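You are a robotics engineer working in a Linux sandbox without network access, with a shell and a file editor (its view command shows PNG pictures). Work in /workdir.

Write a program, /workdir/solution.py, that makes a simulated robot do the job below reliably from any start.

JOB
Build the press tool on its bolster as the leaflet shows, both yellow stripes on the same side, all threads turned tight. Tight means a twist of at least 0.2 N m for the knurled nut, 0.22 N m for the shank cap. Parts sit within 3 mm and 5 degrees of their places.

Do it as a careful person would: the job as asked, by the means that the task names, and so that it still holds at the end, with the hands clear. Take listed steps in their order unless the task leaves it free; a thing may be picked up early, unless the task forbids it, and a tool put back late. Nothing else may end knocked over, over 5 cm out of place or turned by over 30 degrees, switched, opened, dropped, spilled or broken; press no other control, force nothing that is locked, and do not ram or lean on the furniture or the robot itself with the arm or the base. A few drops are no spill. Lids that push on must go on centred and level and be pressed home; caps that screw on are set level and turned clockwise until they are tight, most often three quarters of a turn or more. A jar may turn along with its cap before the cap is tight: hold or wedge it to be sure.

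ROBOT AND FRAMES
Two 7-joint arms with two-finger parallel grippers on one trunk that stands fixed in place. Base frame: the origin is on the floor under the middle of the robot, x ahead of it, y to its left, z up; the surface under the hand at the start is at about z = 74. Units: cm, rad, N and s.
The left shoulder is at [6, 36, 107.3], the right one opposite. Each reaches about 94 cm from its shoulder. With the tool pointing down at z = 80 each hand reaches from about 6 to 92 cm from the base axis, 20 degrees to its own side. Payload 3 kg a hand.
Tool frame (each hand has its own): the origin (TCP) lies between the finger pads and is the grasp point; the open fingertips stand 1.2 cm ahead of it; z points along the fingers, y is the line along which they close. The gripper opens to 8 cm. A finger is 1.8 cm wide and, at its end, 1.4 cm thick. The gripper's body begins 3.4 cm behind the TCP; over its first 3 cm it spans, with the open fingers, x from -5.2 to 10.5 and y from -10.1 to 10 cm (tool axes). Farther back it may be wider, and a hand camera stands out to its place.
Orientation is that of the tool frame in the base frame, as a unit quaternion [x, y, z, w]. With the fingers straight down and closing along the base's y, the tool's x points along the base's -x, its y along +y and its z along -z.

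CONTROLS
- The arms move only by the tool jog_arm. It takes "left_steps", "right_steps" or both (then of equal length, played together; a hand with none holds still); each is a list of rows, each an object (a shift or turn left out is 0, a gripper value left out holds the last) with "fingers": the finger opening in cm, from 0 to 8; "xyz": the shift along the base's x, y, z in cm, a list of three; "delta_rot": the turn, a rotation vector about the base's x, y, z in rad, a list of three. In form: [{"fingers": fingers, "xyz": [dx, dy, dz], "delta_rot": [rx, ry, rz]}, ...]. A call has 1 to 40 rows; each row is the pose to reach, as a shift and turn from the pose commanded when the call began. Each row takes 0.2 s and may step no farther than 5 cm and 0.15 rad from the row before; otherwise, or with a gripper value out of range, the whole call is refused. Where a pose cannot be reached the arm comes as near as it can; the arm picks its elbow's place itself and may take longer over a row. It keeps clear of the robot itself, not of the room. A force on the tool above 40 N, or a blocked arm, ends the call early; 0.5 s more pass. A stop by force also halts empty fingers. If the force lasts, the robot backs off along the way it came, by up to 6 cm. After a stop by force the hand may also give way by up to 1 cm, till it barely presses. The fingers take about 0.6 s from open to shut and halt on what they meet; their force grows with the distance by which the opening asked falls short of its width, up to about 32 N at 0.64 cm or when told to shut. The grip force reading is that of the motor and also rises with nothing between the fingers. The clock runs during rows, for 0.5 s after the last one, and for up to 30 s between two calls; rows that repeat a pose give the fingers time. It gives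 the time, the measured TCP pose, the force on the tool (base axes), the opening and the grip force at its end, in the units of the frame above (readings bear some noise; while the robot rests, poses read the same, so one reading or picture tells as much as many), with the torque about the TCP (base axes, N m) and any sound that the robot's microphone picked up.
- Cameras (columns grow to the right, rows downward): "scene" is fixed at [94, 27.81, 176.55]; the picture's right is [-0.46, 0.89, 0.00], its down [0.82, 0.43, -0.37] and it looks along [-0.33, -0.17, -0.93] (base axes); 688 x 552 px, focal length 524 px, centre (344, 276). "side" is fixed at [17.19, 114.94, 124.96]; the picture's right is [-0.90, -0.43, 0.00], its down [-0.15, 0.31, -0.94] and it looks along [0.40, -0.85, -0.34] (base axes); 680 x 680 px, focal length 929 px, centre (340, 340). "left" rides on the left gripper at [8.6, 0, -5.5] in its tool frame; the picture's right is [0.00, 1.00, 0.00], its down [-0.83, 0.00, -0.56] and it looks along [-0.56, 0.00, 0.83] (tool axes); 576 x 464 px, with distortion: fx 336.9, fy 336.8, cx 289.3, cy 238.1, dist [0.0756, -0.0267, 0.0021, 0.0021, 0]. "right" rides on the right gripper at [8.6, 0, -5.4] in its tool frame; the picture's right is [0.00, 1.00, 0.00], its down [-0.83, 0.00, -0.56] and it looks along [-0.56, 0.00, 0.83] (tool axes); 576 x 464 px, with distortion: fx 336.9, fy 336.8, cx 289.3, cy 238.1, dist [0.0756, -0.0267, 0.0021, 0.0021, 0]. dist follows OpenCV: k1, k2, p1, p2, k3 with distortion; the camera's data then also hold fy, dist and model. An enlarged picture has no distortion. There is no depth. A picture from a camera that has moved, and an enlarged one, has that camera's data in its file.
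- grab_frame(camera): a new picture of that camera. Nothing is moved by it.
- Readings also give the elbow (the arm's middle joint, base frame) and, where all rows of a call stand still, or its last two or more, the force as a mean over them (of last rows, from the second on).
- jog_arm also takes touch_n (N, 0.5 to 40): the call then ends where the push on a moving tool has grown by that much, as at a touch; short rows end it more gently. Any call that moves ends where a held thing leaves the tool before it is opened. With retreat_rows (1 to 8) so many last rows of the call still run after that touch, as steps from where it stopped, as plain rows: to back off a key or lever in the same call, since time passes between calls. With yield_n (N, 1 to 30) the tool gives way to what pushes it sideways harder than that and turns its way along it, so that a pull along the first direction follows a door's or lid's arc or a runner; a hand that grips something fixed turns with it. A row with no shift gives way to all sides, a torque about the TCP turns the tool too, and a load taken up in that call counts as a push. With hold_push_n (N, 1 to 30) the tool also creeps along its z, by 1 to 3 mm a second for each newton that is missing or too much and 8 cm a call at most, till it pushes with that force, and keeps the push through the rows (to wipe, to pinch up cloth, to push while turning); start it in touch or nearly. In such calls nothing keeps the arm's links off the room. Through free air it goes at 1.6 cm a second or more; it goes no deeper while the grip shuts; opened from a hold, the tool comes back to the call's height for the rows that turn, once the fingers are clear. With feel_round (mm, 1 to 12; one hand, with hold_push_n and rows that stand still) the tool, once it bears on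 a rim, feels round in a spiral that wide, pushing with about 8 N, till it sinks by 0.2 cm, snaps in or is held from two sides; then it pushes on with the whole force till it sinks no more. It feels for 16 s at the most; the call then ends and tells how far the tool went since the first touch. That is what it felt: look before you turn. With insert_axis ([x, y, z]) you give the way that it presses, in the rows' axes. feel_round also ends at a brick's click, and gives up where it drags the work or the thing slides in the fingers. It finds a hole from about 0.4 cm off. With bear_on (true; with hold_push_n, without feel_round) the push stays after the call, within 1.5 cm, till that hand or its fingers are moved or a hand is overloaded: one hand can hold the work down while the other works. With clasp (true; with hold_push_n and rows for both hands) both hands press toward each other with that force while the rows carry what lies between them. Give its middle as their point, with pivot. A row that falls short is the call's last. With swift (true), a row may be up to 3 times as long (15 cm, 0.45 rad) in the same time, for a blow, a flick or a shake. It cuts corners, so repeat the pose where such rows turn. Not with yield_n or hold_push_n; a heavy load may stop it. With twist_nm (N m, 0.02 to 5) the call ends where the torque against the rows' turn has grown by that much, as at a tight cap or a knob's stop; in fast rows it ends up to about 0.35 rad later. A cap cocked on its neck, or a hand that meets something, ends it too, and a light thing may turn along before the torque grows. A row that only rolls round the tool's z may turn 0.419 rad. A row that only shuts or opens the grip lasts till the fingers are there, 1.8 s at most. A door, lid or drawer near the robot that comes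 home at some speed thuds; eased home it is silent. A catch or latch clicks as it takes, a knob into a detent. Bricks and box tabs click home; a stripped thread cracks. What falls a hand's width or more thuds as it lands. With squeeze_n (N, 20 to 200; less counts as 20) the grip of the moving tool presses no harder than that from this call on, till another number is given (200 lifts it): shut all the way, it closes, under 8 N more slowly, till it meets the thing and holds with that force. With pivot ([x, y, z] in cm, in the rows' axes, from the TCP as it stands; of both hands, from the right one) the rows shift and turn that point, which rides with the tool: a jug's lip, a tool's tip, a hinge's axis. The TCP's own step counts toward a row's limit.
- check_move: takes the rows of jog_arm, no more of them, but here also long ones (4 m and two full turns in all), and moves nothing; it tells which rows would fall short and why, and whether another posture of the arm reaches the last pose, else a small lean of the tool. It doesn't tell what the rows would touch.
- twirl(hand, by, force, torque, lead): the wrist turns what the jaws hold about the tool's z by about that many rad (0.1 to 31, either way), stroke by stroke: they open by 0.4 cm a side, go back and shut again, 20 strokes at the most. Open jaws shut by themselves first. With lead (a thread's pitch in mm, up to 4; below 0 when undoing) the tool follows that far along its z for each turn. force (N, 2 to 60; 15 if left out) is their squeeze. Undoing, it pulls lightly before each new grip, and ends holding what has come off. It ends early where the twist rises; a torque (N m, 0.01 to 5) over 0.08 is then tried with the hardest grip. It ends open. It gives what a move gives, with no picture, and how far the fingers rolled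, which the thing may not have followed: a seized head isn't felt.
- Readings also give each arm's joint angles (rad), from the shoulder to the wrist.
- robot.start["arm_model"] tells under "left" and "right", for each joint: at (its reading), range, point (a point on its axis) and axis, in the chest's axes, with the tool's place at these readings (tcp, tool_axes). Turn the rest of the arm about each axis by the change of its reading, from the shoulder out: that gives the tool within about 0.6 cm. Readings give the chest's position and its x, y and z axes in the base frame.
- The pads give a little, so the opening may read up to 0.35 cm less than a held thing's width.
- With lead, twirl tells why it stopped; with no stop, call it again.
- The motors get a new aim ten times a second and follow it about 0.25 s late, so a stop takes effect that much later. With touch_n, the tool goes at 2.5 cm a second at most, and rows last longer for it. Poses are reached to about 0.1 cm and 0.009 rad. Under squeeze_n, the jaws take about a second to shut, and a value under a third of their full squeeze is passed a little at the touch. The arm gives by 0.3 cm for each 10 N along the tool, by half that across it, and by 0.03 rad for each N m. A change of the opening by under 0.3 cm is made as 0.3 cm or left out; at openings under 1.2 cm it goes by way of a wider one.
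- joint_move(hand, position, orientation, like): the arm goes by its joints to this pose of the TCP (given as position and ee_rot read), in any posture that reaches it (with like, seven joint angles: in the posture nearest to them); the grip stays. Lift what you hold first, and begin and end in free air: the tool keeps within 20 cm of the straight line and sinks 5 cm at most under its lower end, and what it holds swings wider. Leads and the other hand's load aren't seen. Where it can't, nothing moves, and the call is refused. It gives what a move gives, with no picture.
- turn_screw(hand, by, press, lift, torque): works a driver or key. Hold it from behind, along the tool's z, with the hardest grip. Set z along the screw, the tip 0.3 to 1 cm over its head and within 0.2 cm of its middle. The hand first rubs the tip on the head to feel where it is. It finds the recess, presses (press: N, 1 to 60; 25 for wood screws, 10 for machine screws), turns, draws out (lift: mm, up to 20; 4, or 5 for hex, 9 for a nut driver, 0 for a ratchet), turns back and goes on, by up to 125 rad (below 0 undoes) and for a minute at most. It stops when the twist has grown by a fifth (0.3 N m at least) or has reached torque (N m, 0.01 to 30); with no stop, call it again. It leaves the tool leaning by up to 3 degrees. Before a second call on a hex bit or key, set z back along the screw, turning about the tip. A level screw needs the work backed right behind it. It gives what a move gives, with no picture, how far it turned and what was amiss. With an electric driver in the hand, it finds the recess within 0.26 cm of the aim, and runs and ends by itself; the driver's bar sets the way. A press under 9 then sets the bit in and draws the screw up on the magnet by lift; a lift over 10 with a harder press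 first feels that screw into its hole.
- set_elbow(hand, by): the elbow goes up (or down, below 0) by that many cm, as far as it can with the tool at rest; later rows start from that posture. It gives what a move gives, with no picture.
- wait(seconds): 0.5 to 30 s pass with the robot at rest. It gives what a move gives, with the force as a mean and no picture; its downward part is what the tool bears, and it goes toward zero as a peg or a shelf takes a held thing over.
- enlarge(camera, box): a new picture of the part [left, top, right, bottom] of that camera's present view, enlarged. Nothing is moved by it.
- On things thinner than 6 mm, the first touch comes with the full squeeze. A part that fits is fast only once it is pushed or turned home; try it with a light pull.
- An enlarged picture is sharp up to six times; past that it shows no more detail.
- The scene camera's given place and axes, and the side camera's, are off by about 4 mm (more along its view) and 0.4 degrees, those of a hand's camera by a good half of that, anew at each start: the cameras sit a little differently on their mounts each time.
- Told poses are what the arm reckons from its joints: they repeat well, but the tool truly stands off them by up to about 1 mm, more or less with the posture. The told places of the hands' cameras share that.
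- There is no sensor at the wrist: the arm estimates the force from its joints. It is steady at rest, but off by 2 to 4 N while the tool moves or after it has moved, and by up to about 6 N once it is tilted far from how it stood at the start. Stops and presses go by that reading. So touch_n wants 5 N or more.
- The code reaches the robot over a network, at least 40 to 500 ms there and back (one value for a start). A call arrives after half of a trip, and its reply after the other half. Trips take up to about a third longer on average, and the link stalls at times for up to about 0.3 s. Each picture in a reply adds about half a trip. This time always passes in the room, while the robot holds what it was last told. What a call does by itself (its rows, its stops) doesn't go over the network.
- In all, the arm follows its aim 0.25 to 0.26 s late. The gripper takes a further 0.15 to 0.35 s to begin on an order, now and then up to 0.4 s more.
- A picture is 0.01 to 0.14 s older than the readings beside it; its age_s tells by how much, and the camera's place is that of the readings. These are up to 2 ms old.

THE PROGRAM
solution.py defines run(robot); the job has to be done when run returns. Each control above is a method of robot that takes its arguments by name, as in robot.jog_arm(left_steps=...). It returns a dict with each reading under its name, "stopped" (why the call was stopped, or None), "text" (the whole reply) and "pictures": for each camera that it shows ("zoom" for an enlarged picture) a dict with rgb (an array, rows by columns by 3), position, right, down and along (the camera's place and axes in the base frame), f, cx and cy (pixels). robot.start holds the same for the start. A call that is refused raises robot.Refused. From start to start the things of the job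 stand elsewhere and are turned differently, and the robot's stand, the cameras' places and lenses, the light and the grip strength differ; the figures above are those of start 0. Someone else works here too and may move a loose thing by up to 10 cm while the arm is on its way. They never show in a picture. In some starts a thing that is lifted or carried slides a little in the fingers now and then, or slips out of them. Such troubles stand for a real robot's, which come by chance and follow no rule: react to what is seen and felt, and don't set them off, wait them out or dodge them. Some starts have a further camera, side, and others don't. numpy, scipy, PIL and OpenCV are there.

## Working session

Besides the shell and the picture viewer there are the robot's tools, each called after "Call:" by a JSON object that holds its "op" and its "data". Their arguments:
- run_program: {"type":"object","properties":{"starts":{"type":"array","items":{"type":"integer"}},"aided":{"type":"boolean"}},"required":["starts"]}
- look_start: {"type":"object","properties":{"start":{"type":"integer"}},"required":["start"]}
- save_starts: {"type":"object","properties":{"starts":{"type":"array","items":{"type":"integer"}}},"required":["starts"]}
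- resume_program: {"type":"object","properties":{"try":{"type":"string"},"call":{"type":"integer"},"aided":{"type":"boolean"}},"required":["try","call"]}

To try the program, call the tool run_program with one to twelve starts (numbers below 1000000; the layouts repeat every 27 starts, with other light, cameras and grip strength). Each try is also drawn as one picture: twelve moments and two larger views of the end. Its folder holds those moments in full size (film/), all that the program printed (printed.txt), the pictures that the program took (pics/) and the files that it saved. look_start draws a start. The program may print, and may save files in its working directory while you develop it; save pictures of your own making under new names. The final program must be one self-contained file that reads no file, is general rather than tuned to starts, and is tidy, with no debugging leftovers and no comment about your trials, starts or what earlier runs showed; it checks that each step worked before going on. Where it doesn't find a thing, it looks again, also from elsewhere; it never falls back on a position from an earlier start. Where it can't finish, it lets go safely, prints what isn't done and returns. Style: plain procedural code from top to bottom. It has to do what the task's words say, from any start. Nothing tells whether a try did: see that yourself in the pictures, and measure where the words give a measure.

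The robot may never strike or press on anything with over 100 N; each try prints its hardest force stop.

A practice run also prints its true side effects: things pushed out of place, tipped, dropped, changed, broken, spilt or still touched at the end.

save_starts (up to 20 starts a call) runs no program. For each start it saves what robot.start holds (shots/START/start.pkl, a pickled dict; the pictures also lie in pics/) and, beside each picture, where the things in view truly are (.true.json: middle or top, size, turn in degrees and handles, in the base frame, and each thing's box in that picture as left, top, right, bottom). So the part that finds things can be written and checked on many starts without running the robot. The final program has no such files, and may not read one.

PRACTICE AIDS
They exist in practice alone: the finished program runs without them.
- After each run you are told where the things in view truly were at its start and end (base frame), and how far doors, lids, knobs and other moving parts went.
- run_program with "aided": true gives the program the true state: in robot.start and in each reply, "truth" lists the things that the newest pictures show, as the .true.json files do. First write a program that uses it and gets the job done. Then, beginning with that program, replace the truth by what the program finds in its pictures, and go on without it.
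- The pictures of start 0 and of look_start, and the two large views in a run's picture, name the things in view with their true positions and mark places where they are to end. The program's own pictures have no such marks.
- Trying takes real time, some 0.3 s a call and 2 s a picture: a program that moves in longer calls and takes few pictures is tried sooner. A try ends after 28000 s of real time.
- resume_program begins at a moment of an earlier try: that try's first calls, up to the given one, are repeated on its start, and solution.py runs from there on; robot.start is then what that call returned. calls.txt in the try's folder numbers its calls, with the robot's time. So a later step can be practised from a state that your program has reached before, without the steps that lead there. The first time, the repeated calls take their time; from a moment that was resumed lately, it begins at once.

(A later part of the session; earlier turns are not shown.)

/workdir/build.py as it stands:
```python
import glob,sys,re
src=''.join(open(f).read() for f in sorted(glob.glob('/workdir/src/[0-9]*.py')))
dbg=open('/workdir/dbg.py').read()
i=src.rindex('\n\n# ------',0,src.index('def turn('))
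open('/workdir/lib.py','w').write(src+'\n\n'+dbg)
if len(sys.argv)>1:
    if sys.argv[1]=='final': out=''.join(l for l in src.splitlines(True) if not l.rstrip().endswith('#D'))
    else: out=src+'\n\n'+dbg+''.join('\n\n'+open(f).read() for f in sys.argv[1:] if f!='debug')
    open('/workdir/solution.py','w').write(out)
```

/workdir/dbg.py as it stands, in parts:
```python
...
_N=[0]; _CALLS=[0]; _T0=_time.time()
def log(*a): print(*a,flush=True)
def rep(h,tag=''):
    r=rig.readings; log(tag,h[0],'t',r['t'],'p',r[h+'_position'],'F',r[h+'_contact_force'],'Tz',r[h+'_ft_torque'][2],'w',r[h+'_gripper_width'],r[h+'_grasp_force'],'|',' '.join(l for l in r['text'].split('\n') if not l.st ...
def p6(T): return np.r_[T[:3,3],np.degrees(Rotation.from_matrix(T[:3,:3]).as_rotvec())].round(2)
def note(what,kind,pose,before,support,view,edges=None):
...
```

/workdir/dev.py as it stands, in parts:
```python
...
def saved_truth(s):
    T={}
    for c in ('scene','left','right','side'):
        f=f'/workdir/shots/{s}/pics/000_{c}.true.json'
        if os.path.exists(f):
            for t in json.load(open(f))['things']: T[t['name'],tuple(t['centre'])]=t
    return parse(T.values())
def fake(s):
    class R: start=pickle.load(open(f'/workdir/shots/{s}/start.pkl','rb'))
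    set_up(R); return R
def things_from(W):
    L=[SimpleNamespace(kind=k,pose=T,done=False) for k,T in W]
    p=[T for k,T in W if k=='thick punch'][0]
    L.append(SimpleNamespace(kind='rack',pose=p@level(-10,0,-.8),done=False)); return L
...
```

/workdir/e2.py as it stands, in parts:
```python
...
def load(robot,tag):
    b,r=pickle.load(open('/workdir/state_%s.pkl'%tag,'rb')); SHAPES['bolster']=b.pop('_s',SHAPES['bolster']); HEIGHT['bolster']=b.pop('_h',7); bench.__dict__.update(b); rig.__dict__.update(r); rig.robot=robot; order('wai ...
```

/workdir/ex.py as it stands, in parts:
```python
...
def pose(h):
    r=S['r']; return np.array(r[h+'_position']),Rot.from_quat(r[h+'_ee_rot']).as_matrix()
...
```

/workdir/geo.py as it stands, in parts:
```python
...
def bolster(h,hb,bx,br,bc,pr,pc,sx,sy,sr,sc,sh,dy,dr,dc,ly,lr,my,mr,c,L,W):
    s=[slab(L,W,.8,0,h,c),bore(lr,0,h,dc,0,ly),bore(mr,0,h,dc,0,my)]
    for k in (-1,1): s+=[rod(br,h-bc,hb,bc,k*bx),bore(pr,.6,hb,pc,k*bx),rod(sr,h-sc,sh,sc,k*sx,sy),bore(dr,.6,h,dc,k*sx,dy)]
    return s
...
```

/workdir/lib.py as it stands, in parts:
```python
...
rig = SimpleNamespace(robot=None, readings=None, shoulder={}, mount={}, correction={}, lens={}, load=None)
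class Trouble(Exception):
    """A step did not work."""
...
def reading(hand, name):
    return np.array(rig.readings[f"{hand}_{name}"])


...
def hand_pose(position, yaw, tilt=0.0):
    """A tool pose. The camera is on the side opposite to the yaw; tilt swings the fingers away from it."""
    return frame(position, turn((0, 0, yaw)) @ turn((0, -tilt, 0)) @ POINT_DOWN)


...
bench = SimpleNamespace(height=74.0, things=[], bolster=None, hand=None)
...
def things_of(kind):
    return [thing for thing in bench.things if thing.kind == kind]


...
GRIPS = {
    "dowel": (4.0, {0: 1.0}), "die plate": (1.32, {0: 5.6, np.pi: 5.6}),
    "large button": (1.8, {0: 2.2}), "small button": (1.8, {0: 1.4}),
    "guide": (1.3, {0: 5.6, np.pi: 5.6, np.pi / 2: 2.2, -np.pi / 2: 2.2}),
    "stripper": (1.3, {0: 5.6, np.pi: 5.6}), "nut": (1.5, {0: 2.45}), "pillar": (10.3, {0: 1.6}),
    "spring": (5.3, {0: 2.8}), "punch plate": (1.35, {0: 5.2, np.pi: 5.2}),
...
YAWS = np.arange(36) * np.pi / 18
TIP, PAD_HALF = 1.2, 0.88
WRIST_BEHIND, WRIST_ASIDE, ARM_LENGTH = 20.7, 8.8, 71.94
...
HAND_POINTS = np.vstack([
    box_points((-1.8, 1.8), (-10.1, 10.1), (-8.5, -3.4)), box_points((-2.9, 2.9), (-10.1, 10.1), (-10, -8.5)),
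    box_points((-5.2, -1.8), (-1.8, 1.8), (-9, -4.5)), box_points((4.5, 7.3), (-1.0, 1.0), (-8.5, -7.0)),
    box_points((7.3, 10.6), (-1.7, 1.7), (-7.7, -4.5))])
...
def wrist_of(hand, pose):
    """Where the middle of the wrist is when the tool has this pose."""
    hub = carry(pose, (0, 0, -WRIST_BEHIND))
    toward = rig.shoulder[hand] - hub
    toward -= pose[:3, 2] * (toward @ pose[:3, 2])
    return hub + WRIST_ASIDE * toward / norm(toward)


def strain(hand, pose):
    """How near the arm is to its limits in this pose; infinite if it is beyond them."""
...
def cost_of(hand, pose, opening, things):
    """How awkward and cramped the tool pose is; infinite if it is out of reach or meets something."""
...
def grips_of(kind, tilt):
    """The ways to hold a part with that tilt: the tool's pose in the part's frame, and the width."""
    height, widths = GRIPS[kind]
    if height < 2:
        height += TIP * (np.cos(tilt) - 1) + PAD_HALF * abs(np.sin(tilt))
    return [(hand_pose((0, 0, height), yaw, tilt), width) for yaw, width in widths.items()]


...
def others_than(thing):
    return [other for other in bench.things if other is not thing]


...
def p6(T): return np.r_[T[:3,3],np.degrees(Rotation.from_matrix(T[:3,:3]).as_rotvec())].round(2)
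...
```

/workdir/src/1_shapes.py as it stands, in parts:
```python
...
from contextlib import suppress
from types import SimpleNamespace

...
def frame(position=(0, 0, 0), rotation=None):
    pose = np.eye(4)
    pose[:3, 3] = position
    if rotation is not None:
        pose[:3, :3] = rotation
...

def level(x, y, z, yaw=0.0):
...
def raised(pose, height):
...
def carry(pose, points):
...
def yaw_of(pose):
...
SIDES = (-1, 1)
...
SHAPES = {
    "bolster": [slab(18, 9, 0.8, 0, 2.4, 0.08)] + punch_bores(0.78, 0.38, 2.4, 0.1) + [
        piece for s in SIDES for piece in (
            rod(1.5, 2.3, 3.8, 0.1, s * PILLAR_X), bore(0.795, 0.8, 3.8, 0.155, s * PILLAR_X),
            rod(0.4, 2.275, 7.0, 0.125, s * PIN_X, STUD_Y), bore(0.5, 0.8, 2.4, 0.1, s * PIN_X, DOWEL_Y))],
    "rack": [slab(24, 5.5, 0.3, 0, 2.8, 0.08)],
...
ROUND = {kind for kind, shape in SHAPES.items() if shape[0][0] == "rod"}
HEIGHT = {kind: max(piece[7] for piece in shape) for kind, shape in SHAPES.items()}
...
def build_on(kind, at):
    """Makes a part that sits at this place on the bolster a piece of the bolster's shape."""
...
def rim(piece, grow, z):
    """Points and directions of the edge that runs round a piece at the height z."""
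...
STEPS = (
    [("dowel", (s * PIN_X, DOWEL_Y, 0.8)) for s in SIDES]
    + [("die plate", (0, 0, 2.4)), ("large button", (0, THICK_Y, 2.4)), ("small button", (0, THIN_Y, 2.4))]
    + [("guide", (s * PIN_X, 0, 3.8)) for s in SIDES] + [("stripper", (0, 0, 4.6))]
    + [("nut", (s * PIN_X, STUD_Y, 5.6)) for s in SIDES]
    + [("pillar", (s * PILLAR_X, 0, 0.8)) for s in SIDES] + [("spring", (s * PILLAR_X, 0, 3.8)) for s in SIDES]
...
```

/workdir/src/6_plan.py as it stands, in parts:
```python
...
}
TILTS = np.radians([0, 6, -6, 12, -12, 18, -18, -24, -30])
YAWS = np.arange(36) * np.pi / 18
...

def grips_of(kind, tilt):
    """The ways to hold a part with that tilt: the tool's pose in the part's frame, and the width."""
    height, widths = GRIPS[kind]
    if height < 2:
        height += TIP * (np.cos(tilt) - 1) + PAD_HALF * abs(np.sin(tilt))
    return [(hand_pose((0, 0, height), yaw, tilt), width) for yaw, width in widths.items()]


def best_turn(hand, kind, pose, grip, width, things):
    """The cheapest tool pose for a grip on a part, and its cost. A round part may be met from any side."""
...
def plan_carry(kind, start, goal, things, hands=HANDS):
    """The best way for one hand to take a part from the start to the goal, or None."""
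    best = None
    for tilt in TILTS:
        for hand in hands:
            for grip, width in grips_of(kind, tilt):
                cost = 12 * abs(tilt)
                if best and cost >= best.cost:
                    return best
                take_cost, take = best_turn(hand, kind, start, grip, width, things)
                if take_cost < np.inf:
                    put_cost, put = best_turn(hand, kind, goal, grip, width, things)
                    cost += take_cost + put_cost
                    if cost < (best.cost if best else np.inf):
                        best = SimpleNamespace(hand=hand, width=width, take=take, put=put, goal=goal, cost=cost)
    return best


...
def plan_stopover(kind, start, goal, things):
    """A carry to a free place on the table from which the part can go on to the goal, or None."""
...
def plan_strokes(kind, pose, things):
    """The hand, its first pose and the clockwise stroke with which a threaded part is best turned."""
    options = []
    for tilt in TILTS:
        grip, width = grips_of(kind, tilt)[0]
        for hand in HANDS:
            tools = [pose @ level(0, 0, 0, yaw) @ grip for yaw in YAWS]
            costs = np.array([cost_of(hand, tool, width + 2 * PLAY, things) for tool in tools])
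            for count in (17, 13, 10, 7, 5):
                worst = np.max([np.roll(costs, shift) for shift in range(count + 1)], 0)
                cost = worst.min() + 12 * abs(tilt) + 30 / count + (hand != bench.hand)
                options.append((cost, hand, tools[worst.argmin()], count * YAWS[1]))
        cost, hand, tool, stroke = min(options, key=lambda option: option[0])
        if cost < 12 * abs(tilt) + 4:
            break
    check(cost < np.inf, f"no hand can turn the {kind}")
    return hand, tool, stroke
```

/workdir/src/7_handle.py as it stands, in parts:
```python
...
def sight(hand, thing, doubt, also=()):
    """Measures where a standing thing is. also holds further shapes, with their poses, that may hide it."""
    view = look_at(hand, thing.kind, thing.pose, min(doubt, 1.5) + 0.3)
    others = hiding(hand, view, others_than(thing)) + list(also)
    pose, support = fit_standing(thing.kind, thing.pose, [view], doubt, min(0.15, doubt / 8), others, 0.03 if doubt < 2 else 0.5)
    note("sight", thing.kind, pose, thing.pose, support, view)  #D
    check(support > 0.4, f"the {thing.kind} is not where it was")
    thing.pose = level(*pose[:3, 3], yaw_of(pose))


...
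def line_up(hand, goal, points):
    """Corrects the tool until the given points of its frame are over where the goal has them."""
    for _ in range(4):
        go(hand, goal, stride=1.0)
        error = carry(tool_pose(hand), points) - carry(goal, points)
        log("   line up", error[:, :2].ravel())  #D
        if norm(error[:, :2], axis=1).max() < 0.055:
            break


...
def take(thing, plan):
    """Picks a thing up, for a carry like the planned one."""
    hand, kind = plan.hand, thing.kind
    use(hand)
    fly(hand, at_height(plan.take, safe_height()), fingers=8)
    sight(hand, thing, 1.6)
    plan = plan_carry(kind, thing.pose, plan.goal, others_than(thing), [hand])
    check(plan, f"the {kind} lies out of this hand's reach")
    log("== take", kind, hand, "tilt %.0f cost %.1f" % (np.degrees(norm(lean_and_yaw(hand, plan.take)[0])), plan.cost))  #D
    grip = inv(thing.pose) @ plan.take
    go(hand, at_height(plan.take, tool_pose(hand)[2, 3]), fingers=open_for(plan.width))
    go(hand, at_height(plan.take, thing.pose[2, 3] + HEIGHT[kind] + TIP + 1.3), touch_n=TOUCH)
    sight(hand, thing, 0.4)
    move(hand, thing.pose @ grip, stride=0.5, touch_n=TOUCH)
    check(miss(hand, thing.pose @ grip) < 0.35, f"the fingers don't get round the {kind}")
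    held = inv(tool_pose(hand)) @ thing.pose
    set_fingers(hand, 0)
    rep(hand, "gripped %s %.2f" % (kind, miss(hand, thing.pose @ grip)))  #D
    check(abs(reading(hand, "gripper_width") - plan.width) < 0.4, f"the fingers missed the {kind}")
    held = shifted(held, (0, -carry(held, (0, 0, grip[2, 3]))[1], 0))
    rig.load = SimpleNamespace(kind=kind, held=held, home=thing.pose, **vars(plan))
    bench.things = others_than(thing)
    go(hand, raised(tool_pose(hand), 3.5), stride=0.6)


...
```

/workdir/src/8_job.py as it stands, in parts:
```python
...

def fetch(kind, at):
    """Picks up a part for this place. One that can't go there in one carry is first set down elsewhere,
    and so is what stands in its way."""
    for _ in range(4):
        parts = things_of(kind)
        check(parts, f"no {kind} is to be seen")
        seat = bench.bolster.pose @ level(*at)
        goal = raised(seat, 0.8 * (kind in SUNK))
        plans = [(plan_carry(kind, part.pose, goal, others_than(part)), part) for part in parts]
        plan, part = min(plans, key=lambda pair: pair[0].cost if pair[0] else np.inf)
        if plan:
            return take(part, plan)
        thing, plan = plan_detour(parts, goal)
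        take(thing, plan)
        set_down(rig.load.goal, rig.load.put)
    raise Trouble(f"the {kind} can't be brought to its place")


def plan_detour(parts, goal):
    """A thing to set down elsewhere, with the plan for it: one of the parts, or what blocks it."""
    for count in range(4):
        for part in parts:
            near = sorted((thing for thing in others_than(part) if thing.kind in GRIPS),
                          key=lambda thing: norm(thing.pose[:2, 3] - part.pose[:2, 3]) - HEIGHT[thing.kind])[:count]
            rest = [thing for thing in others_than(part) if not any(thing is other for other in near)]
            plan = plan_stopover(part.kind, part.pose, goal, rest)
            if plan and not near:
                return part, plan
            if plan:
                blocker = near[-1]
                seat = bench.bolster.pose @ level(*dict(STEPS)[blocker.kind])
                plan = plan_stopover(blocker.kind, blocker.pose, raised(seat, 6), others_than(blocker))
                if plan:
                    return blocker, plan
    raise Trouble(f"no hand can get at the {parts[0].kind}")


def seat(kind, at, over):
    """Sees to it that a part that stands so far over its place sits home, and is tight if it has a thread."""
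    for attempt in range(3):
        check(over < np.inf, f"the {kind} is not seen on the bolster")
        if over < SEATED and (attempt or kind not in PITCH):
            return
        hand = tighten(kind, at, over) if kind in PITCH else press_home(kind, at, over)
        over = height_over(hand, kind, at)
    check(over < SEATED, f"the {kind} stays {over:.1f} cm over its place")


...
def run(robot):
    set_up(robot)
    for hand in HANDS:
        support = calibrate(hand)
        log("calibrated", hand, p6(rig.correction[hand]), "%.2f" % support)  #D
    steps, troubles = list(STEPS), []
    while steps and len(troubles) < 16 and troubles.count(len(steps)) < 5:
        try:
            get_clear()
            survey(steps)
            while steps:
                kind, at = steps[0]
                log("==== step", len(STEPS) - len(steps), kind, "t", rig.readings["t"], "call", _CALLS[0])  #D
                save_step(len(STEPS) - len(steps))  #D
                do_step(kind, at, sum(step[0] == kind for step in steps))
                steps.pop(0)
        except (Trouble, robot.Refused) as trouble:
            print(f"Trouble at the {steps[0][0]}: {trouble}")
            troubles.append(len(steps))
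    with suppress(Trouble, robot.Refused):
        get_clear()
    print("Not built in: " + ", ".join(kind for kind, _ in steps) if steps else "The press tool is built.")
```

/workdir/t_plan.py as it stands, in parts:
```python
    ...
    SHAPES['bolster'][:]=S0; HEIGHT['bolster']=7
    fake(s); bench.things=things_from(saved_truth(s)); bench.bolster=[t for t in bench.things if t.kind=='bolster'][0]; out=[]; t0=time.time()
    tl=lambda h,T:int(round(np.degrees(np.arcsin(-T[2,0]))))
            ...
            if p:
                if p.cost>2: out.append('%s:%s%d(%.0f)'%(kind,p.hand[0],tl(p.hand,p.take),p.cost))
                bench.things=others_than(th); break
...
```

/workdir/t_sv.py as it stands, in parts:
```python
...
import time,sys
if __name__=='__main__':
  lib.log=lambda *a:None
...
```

```bash
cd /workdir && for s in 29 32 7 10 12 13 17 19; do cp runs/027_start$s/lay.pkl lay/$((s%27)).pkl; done
python3 - <<'E'
s=open('t_plan.py').read()
s=s.replace("fake(s); bench.things=things_from(saved_truth(s));","fake(s); bench.things=[SimpleNamespace(kind=k,pose=T) for k,T in pickle.load(open(f'lay/{s}.pkl','rb'))];")
open('t_plan.py','w').write(s)
E
(python3 t_plan.py 0 1 2 3 4 5 6 7 8 9 > v/o1.txt &  python3 t_plan.py 10 11 12 13 14 15 16 17 18 19 > v/o2.txt; wait); cat v/o1.txt v/o2.txt
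```

```text
0 4s die plate:l0(5), FAIL no hand can get at the guide, stripper:r0(3), spring:r6(4), spring:r0(2), punch plate:r0(4)
1 7s die plate:l0(4), guide:l-18(8), DETOUR thick punch l0(0), DETOUR guide l12(4), spring:l0(2), spring:r0(2)
2 5s spring:r0(2), spring:l12(6)
3 13s dowel:l12(3), DETOUR dowel l-6(2), dowel:r6(2), press dowel -6, DETOUR die plate l0(0), DETOUR large button l0(0), guide:l-24(7), DETOUR stripper r-18(6), turn nut r12 1.7, pillar:l-30(8), spring:r0(2), spring:r18(7), punch plate:r12(4), thick punch:l12(3), thin punch:l18(4)
4 4s pillar:l12(3), spring:r0(2), spring:r0(2)
5 5s die plate:l0(5), nut:l18(4), spring:l0(3), spring:r0(2)
6 4s die plate:l0(3), spring:l0(2), spring:r0(3), punch plate:r18(6)
7 4s stripper:r18(5), spring:l0(2), spring:l6(4), cap:r18(4)
8 9s DETOUR thin punch l0(0), DETOUR small button l-24(6), FAIL no hand can get at the guide, pillar:l12(3), spring:r0(2), spring:r0(2)
9 4s guide:l0(4), spring:r0(2), spring:r18(6), punch plate:r6(2)
10 6s die plate:l0(3), DETOUR large button l18(4), guide:l0(3), spring:l6(4), spring:r0(2), punch plate:r6(2)
11 11s dowel:l-6(3), DETOUR die plate r-30(8), DETOUR large button l0(0), DETOUR guide l0(0), FAIL no hand can get at the stripper, pillar:l12(3), pillar:l12(4), spring:r0(3), spring:r0(2), punch plate:r-12(6), thick punch:l12(4), thin punch:l12(3)
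12 4s spring:r0(2), spring:r12(5), punch plate:r0(3)
13 4s die plate:l0(4), small button:l0(2), spring:r0(2), spring:l0(2)
14 5s die plate:l0(2), stripper:r12(3), nut:r18(4), spring:l0(2), spring:r-30(10), FAIL no hand can get at the punch plate, cap:r12(3)
15 9s DETOUR pillar l0(0), guide:l12(6), DETOUR spring r0(0), spring:l0(2), spring:l0(4), DETOUR punch plate r0(0), cap:l18(4)
16 10s press dowel -6, guide:l6(2), DETOUR guide l-18(5), DETOUR stripper l6(3), nut:l6(2), turn nut r12 1.7, pillar:l18(4), spring:l18(6), spring:r0(2), turn cap l6 2.3
17 3s spring:r0(2), spring:r0(2)
18 6s die plate:l0(5), DETOUR small button l-18(4), stripper:l0(4), spring:l-30(9), spring:r18(6), DETOUR punch plate r6(3)
19 4s die plate:l0(4), spring:l0(2), spring:r6(4), punch plate:r18(6)
```

```bash
cd /workdir && cat > t_top.py <<'E'
from dev import *
import sys
def top(things,title='',tools=()):
    k=6; im=np.full((75*k,130*k,3),255,np.uint8); px=lambda P:np.rint(np.c_[(65-P[:,1])*k,(112-P[:,0])*k]).astype(np.int32)
    for t in things:
        for p in SHAPES[t.kind]:
            cv2.polylines(im,[cv2.convexHull(px(carry(t.pose,rim(p,0,p[7])[0])))],True,(0,0,200) if HEIGHT[t.kind]>4 and p[7]>4 else (0,0,0),1)
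        cv2.putText(im,t.kind[:3],tuple(px(t.pose[None,:3,3])[0]+(6,-6)),0,.35,(0,120,0))
    for y in (36,-36): cv2.circle(im,tuple(px(np.array([[6,y]]))[0]),int(79.5*k),(255,150,0),1)
    for T in tools:
        for u in px(carry(T,HAND_POINTS)): cv2.circle(im,tuple(u),1,(200,0,200),-1)
    cv2.putText(im,title,(5,20),0,.7,(0,0,0),2); return im
def lay(s): return [SimpleNamespace(kind=k,pose=T) for k,T in pickle.load(open(f'lay/{s}.pkl','rb'))]
if __name__=='__main__':
    I=[top(lay(s),s) for s in sys.argv[1:]]; cv2.imwrite('v/a.png',np.vstack([np.hstack(I[i:i+2]) for i in range(0,len(I),2)]))
E
python3 t_top.py 0 8 11 14
```

```text
(no output)
```

View /workdir/v/a.png

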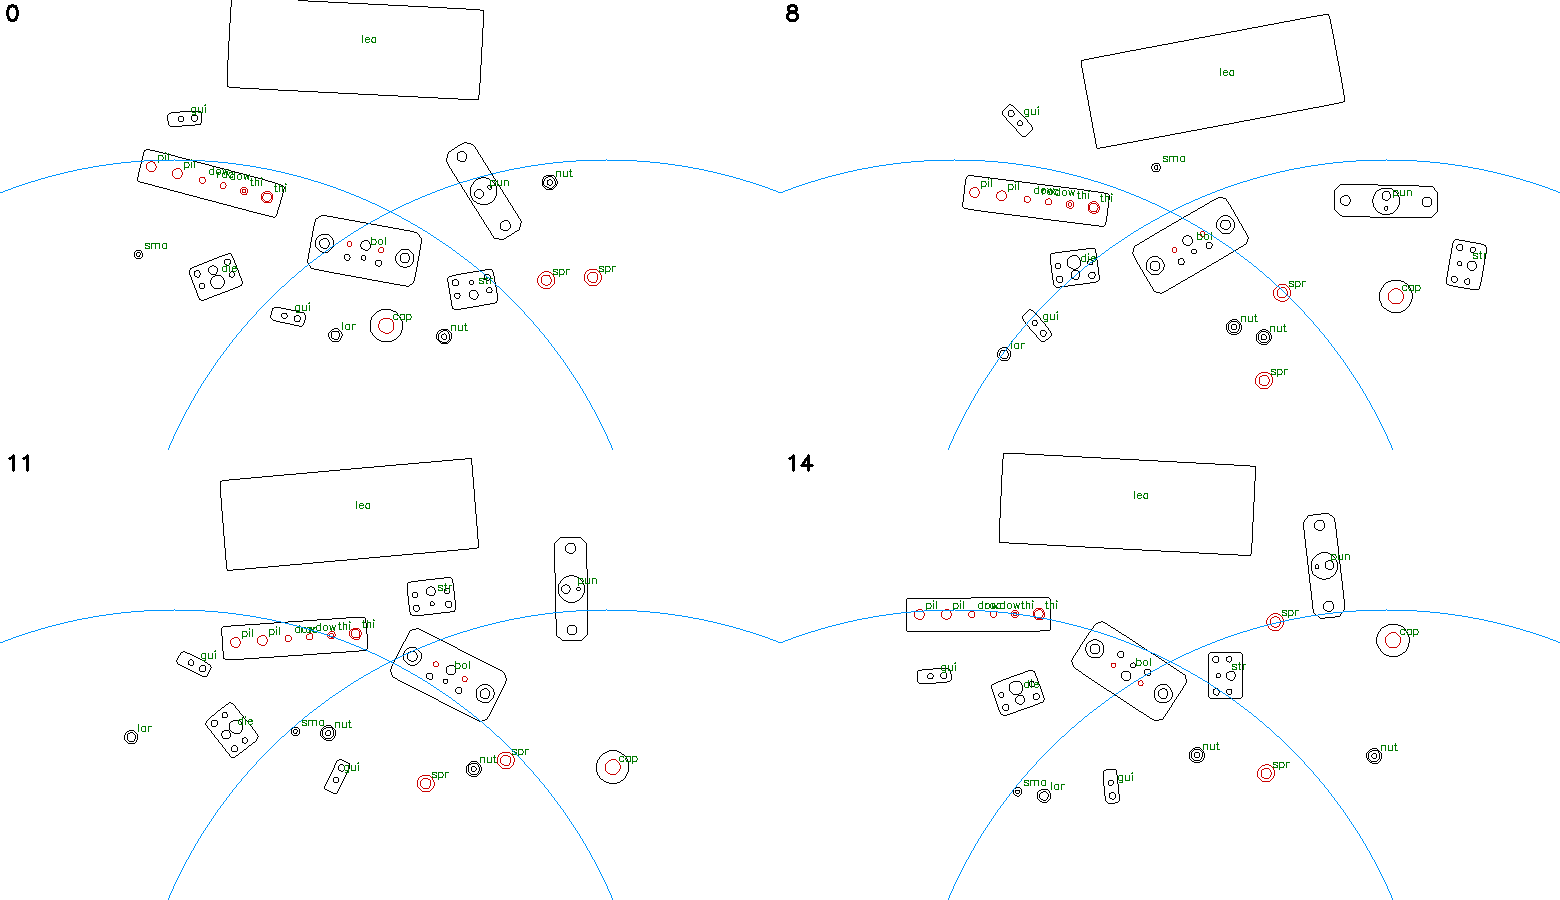

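```bash
cd /workdir && cat > t_why.py <<'E'
from t_top import *
S0=list(SHAPES['bolster'])
def state(s,n):
    SHAPES['bolster'][:]=S0; HEIGHT['bolster']=7; fake(s); bench.things=lay(s); bench.bolster=things_of('bolster')[0]
    for kind,at in STEPS[:n]:
        bench.things=others_than(min(things_of(kind),key=lambda t:t.pose[0,3])); build_on(kind,at)
    return things_of(STEPS[n][0])[0]
def why(hand,tool,opening,things):
    sp=ARM_LENGTH-norm(wrist_of(hand,tool)-rig.shoulder[hand]); sp2=ARM_LENGTH-norm(wrist_of(hand,raised(tool,14))-rig.shoulder[hand])
    if min(sp,sp2)<.35: return 'R%.1f'%min(sp,sp2)
    if strain(hand,tool)==np.inf: return 'roll'
    if cost_of(hand,tool,opening,[])==np.inf: return 'table'
    b=[t.kind[:5] for t in things if cost_of(hand,tool,opening,[t])==np.inf]
    return '+'.join(b) or 'OK%.1f'%cost_of(hand,tool,opening,things)
if __name__=='__main__':
  for s,n,hand in ((0,6,'left'),(8,6,'left'),(11,7,'right'),(14,14,'right')):
    p=state(s,n); print('==',s,p.kind,p6(p.pose))
    W=dict(GRIPS[p.kind][1]); 
    if p.kind=='stripper': W.update({np.pi/2:7.6,-np.pi/2:7.6})
    for yaw,w in W.items():
        o=[]
        for t in (12,18,24,-12,-18,-24,-30,-36):
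            g=grips_of(p.kind,np.radians(t))[0][0]; o.append('%d:%s'%(t,why(hand,p.pose@level(0,0,0,yaw)@g,min(8,w+1.2),others_than(p))))
        print('  grip',round(np.degrees(yaw)),' '.join(o))
    for t in (12,18,24,-18,-24,-30,-36):
        tl=np.radians(t); touch=hand_pose((0,0,SHAPES[p.kind][0][7]+1.2*(p.kind=='punch plate')),0,tl)@frame((-PAD_HALF*np.sign(tl),0,-TIP))
        print('  touch',t,[(round(np.degrees(y)),round(c,1)) for y in YAWS for c in [cost_of(hand,level(*p.pose[:3,3],y)@touch,0,others_than(p))] if c<99].__str__().replace('np.float64','').replace(' ',''))
E
python3 t_why.py
```

```text
== 0 guide [92.297 34.274 74.     0.     0.     3.673]
  grip 0 12:R-2.7 18:R-1.1 24:R0.2 -12:R-10.6 -18:R-12.9 -24:R-15.2 -30:R-17.6 -36:R-19.9
  grip 180 12:R-10.6 18:R-12.9 24:R-15.2 -12:R-2.7 -18:R-1.1 -24:R0.2 -30:rack+pilla+pilla -36:rack+pilla+pilla
  grip 90 12:R-6.9 18:R-7.2 24:R-7.6 -12:R-6.2 -18:R-6.2 -24:R-6.3 -30:R-6.5 -36:R-6.8
  grip -90 12:R-6.2 18:R-6.2 24:R-6.3 -12:R-6.9 -18:R-7.2 -24:R-7.6 -30:R-8.1 -36:R-8.7
  touch 12 []
  touch 18 []
  touch 24 []
  touch -18 []
  touch -24 []
  touch -30 []
  touch -36 []
== 8 guide [ 91.982  25.48   74.      0.      0.    132.592]
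  grip 0 12:R-10.0 18:R-11.7 24:R-13.5 -12:R-3.9 -18:R-2.7 -24:R-1.6 -30:R-0.8 -36:R-0.1
  grip 180 12:R-3.9 18:R-2.7 24:R-1.6 -12:R-10.0 -18:R-11.7 -24:R-13.5 -30:R-15.4 -36:R-17.2
  grip 90 12:R-9.5 18:R-11.0 24:R-12.6 -12:R-4.3 -18:R-3.3 -24:R-2.4 -30:R-1.7 -36:R-1.1
  grip -90 12:R-4.3 18:R-3.3 24:R-2.4 -12:R-9.5 -18:R-11.0 -24:R-12.6 -30:R-14.2 -36:R-15.8
  touch 12 []
  touch 18 []
  touch 24 []
  touch -18 []
  touch -24 []
  touch -30 []
  touch -36 [(190,(3.5)),(210,(3.7))]
== 11 stripper [ 87.629  -6.816  74.      0.      0.    -83.437]
  grip 0 12:R-7.8 18:R-8.4 24:R-9.1 -12:R-6.0 -18:R-5.7 -24:R-5.6 -30:R-5.5 -36:R-5.5
  grip 180 12:R-6.0 18:R-5.7 24:R-5.6 -12:R-7.8 -18:R-8.4 -24:R-9.1 -30:R-9.9 -36:R-10.7
  grip 90 12:R-3.1 18:R-1.6 24:R-0.3 -12:R-10.9 -18:R-13.1 -24:R-15.4 -30:R-17.7 -36:R-20.0
  grip -90 12:R-10.9 18:R-13.1 24:R-15.4 -12:R-3.1 -18:R-1.6 -24:R-0.3 -30:OK3.8 -36:bolst
  touch 12 []
  touch 18 []
  touch 24 []
  touch -18 []
  touch -24 []
  touch -30 [(180,(2.2)),(190,(2.2)),(200,(2.9)),(210,(4.2))]
  touch -36 [(170,(3.0)),(180,(1.7)),(190,(1.9)),(200,(2.7)),(210,(3.4))]
== 14 punch plate [  92.78   -25.615   74.      -0.      -0.    -173.629]
  grip 0 12:R-11.7 18:R-14.0 24:R-16.3 -12:R-3.7 -18:R-2.2 -24:R-0.9 -30:R0.2 -36:OK2.8
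  grip 180 12:R-3.7 18:R-2.2 24:R-0.9 -12:R-11.7 -18:R-14.0 -24:R-16.3 -30:R-18.7 -36:R-21.0
  touch 12 []
  touch 18 []
  touch 24 []
  touch -18 []
  touch -24 []
  touch -30 [(170,(2.7)),(180,(2.9)),(190,(3.7)),(200,(5.3))]
  touch -36 [(160,(1.4)),(170,(1.1)),(180,(1.5)),(190,(2.4)),(200,(3.7))]
```

```bash
cd /workdir && python3 - <<'E'
p='src/6_plan.py'; s=open(p).read()
s=s.replace("TILTS = np.radians([0, 6, -6, 12, -12, 18, -18, -24, -30])","TILTS = np.radians([0, 6, -6, 12, -12, 18, -18, 23, -23, -27, -31, -36])")
s=s.replace('''def grips_of(kind, tilt):
    """The ways to hold a part with that tilt: the tool's pose in the part's frame, and the width."""
    height, widths = GRIPS[kind]
    if height < 2:
        height += TIP * (np.cos(tilt) - 1) + PAD_HALF * abs(np.sin(tilt))
    return [(hand_pose((0, 0, height), yaw, tilt), width) for yaw, width in widths.items()]
''','''def grips_of(kind, tilt, rough=False):
    """The ways to hold a part with that tilt: the tool's pose in the part's frame, the width and a cost.
    Rough grips, askew or with the fingers wide open, only do for setting it down elsewhere."""
    height, widths = GRIPS[kind]
    if height < 2:
        height += TIP * (np.cos(tilt) - 1) + PAD_HALF * abs(np.sin(tilt))
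    ways = [(yaw, width, 0) for yaw, width in widths.items()]
    if rough and kind not in ROUND:
        ways += [(yaw + 0.22 * side, width, 4) for yaw, width in widths.items() for side in SIDES]
        ways += [(np.pi / 2 * side, 7.6, 3) for side in SIDES if kind in ("die plate", "stripper")]
    return [(hand_pose((0, 0, height), yaw, tilt), width, cost + 12 * abs(tilt)) for yaw, width, cost in ways]
''')
s=s.replace('''    best = None
    for tilt in TILTS:
        for hand in hands:
            for grip, width in grips_of(kind, tilt):
                cost = 12 * abs(tilt)
                if best and cost >= best.cost:
                    return best
                take_cost, take = best_turn(hand, kind, start, grip, width, things)
                if take_cost < np.inf:
                    put_cost, put = best_turn(hand, kind, goal, grip, width, things)
                    cost += take_cost + put_cost
                    if cost < (best.cost if best else np.inf):
                        best = SimpleNamespace(hand=hand, width=width, take=take, put=put, goal=goal, cost=cost)
    return best
''','''    best, rough = None, goal[2, 3] < bench.height + 0.4
    for grip, width, cost in sorted((way for tilt in TILTS for way in grips_of(kind, tilt, rough)), key=lambda way: way[2]):
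        if best and cost >= best.cost:
            break
        for hand in hands:
            take_cost, take = best_turn(hand, kind, start, grip, width, things)
            if take_cost < np.inf:
                put_cost, put = best_turn(hand, kind, goal, grip, width, things)
                if cost + take_cost + put_cost < (best.cost if best else np.inf):
                    best = SimpleNamespace(hand=hand, width=width, take=take, put=put, goal=goal, cost=cost + take_cost + put_cost)
    return best
''')
s=s.replace("grip, width = grips_of(kind, tilt)[0]","grip, width, _ = grips_of(kind, tilt)[0]")
open(p,'w').write(s)
p='src/8_job.py'; s=open(p).read()
i=s.index('def plan_detour'); j=s.index('def seat(')
s=s[:i]+'''def plan_detour(parts, goal):
    """A thing to set down elsewhere, with the plan for it: one of the parts, or what blocks it."""
    choices = []
    for part in parts:
        near = sorted((thing for thing in others_than(part) if thing.kind in GRIPS),
                      key=lambda thing: norm(thing.pose[:2, 3] - part.pose[:2, 3]) - HEIGHT[thing.kind])[:5]
        choices += [(part, blockers) for count in range(4) for blockers in combinations(near, count)]
    for part, blockers in sorted(choices, key=lambda choice: sum(1 + WOBBLY.get(thing.kind, 0) for thing in choice[1])):
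        rest = [thing for thing in others_than(part) if not any(thing is blocker for blocker in blockers)]
        plan = plan_stopover(part.kind, part.pose, goal, rest)
        if plan and not blockers:
            return part, plan
        for blocker in blockers if plan else ():
            place = bench.bolster.pose @ level(*dict(STEPS)[blocker.kind])
            plan = plan_stopover(blocker.kind, blocker.pose, raised(place, 6), others_than(blocker))
            if plan:
                return blocker, plan
    raise Trouble(f"no hand can get at the {parts[0].kind}")


'''+s[j:]
s=s.replace("    for _ in range(4):\n        parts = things_of","    for _ in range(6):\n        parts = things_of")
s=s.replace('''def fetch(kind, at):''','''# How loath to stand a pin on the bare table.
WOBBLY = {"dowel": 0.2, "thick punch": 0.3, "pillar": 0.5, "thin punch": 4}


def fetch(kind, at):''')
open(p,'w').write(s)
p='src/1_shapes.py'; s=open(p).read()
s=s.replace("from types import","from itertools import combinations\nfrom types import")
open(p,'w').write(s)
p='src/7_handle.py'; s=open(p).read()
s=s.replace("min(0.15, doubt / 8)","min(0.25, doubt / 6)").replace('''abs(reading(hand, "gripper_width") - plan.width) < 0.4''','''-0.7 < reading(hand, "gripper_width") - plan.width < 0.4''')
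open(p,'w').write(s)
s=open('t_plan.py').read().replace('range(4)','range(6)').replace("if p.cost>2:","if p.cost>4.5:"); open('t_plan.py','w').write(s)
E
python3 build.py; (python3 t_plan.py 0 1 2 3 4 5 6 7 8 9 > v/o1.txt &  python3 t_plan.py 10 11 12 13 14 15 16 17 18 19 > v/o2.txt; wait); cat v/o1.txt v/o2.txt
```

```text
0 10s die plate:l0(5), DETOUR pillar l0(0), DETOUR pillar l0(0), guide:l-27(16)
1 6s guide:l-18(8), DETOUR guide l12(8)
2 5s spring:l12(6)
3 10s dowel:l23(10), press dowel -6, DETOUR die plate l0(0), DETOUR large button l0(0), guide:l-23(7), DETOUR stripper r0(3), turn nut r12 1.7, pillar:l-31(8), spring:r18(7)
4 4s 
5 5s die plate:l0(5)
6 4s punch plate:r18(6)
7 4s stripper:r18(5)
8 10s DETOUR die plate l0(3), DETOUR small button l23(6), FAIL no hand can get at the guide
9 4s spring:r18(6)
10 6s DETOUR large button l18(4)
11 14s DETOUR die plate r-31(8), DETOUR large button l0(0), DETOUR guide l0(0), DETOUR stripper r-31(14), punch plate:r-12(6)
12 4s spring:r12(5)
13 4s 
14 5s spring:r-31(9), DETOUR punch plate r-36(10)
15 9s DETOUR guide l12(7), DETOUR stripper l0(4), DETOUR punch plate r0(0)
16 10s press dowel -6, DETOUR guide l-18(5), DETOUR stripper l6(3), turn nut r12 1.7, spring:l18(6), turn cap l6 2.3
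17 3s 
18 7s die plate:l0(5), DETOUR small button l-18(4), spring:l-31(9), spring:r18(6), DETOUR punch plate r6(3)
19 4s punch plate:r18(6)
```

```bash
cd /workdir && cat > t_w2.py <<'E'
from t_why import *
p=state(8,6); hand='left'
for yaw in (180,-90):
  for off in (0,12.6,25):
    for sg in ((1,) if off==0 else (1,-1)):
        o=[]
        for t in (23,-27,-31,-36,-41):
            g=grips_of(p.kind,np.radians(t))[0][0]; y=np.radians(yaw+sg*off+(180 if t<0 else 0))
            if yaw==-90: y+=np.pi*0
            o.append('%d:%s'%(t,why(hand,p.pose@level(0,0,0,y)@g,(5.6 if yaw==180 else 2.2)+1.2,others_than(p))))
        print(yaw,sg*off,'tool yaw %.0f'%np.degrees(yaw_of(p.pose)+y),' '.join(o))
E
python3 t_w2.py
```

```text
180 0 tool yaw 493 23:R-1.8 -27:R-1.2 -31:R-0.7 -36:R-0.1 -41:roll
180 12.6 tool yaw 505 23:R-1.0 -27:R-0.3 -31:R0.3 -36:roll -41:roll
180 -12.6 tool yaw 480 23:R-2.9 -27:R-2.4 -31:R-2.0 -36:R-1.5 -41:R-1.2
180 25 tool yaw 518 23:R-0.5 -27:R0.2 -31:pilla -36:pilla+pilla -41:pilla+pilla
180 -25 tool yaw 468 23:R-4.2 -27:R-3.9 -31:R-3.6 -36:R-3.4 -41:R-3.3
-90 0 tool yaw 223 23:R-2.6 -27:R-2.0 -31:R-1.6 -36:R-1.1 -41:R-0.7
-90 12.6 tool yaw 235 23:R-3.8 -27:R-3.5 -31:R-3.2 -36:R-2.9 -41:R-2.7
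-90 -12.6 tool yaw 210 23:R-1.6 -27:R-0.9 -31:R-0.4 -36:R0.2 -41:pilla
-90 25 tool yaw 248 23:R-5.3 -27:R-5.1 -31:R-5.1 -36:R-5.0 -41:R-5.1
-90 -25 tool yaw 198 23:R-0.9 -27:R-0.2 -31:pilla -36:OK4.1 -41:pilla
```

```bash
cd /workdir && python3 - <<'E'
p='src/6_plan.py'; s=open(p).read()
s=s.replace('''        ways += [(yaw + 0.22 * side, width, 4) for yaw, width in widths.items() for side in SIDES]
''','''        ways += [(yaw + skew, width / np.cos(skew) + 2 * PAD_HALF * np.tan(abs(skew)), 18 * abs(skew))
                 for yaw, width in widths.items() for skew in (-0.44, -0.22, 0.22, 0.44)]
''')
open(p,'w').write(s)
p='src/7_handle.py'; s=open(p).read()
s=s.replace('''-0.7 < reading(hand, "gripper_width") - plan.width < 0.4''','''0.3 * plan.width < reading(hand, "gripper_width") < plan.width + 0.4''')
open(p,'w').write(s)
s=open('dbg.py').read()
s=s.replace("def log(*a): print(*a,flush=True)","""_LOG=[]
def log(*a):
    if not _LOG: _LOG.append(open('log.txt','w'))
    print(*a,file=_LOG[0],flush=True)""")
open('dbg.py','w').write(s)
p='src/8_job.py'; s=open(p).read()
s=s.replace('''            troubles.append(len(steps))
''','''            log("!!!! TROUBLE", steps[0][0], trouble, "t", rig.readings["t"], "call", _CALLS[0])  #D
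            troubles.append(len(steps))
''')
open(p,'w').write(s)
E
python3 build.py debug; (python3 t_plan.py 0 1 8 15 > v/o1.txt &  python3 t_plan.py 11 14 3 > v/o2.txt; wait); cat v/o1.txt v/o2.txt
```

```text
0 11s die plate:l0(5), DETOUR pillar l0(0), DETOUR pillar l0(0), guide:l-27(16)
1 6s guide:l-18(8), DETOUR guide l12(8)
8 11s DETOUR die plate l0(3), DETOUR small button l23(6), DETOUR guide l-36(20)
15 10s DETOUR guide l12(7), DETOUR stripper l0(4), DETOUR punch plate r0(0)
11 15s DETOUR die plate r-31(8), DETOUR large button l0(0), DETOUR guide l0(0), DETOUR stripper r-31(14), punch plate:r-12(6)
14 5s spring:r-31(9), DETOUR punch plate r-36(10)
3 10s dowel:l23(10), press dowel -6, DETOUR die plate l0(0), DETOUR large button l0(0), guide:l-23(7), DETOUR stripper r0(3), turn nut r12 1.7, pillar:l-31(8), spring:r18(7)
```

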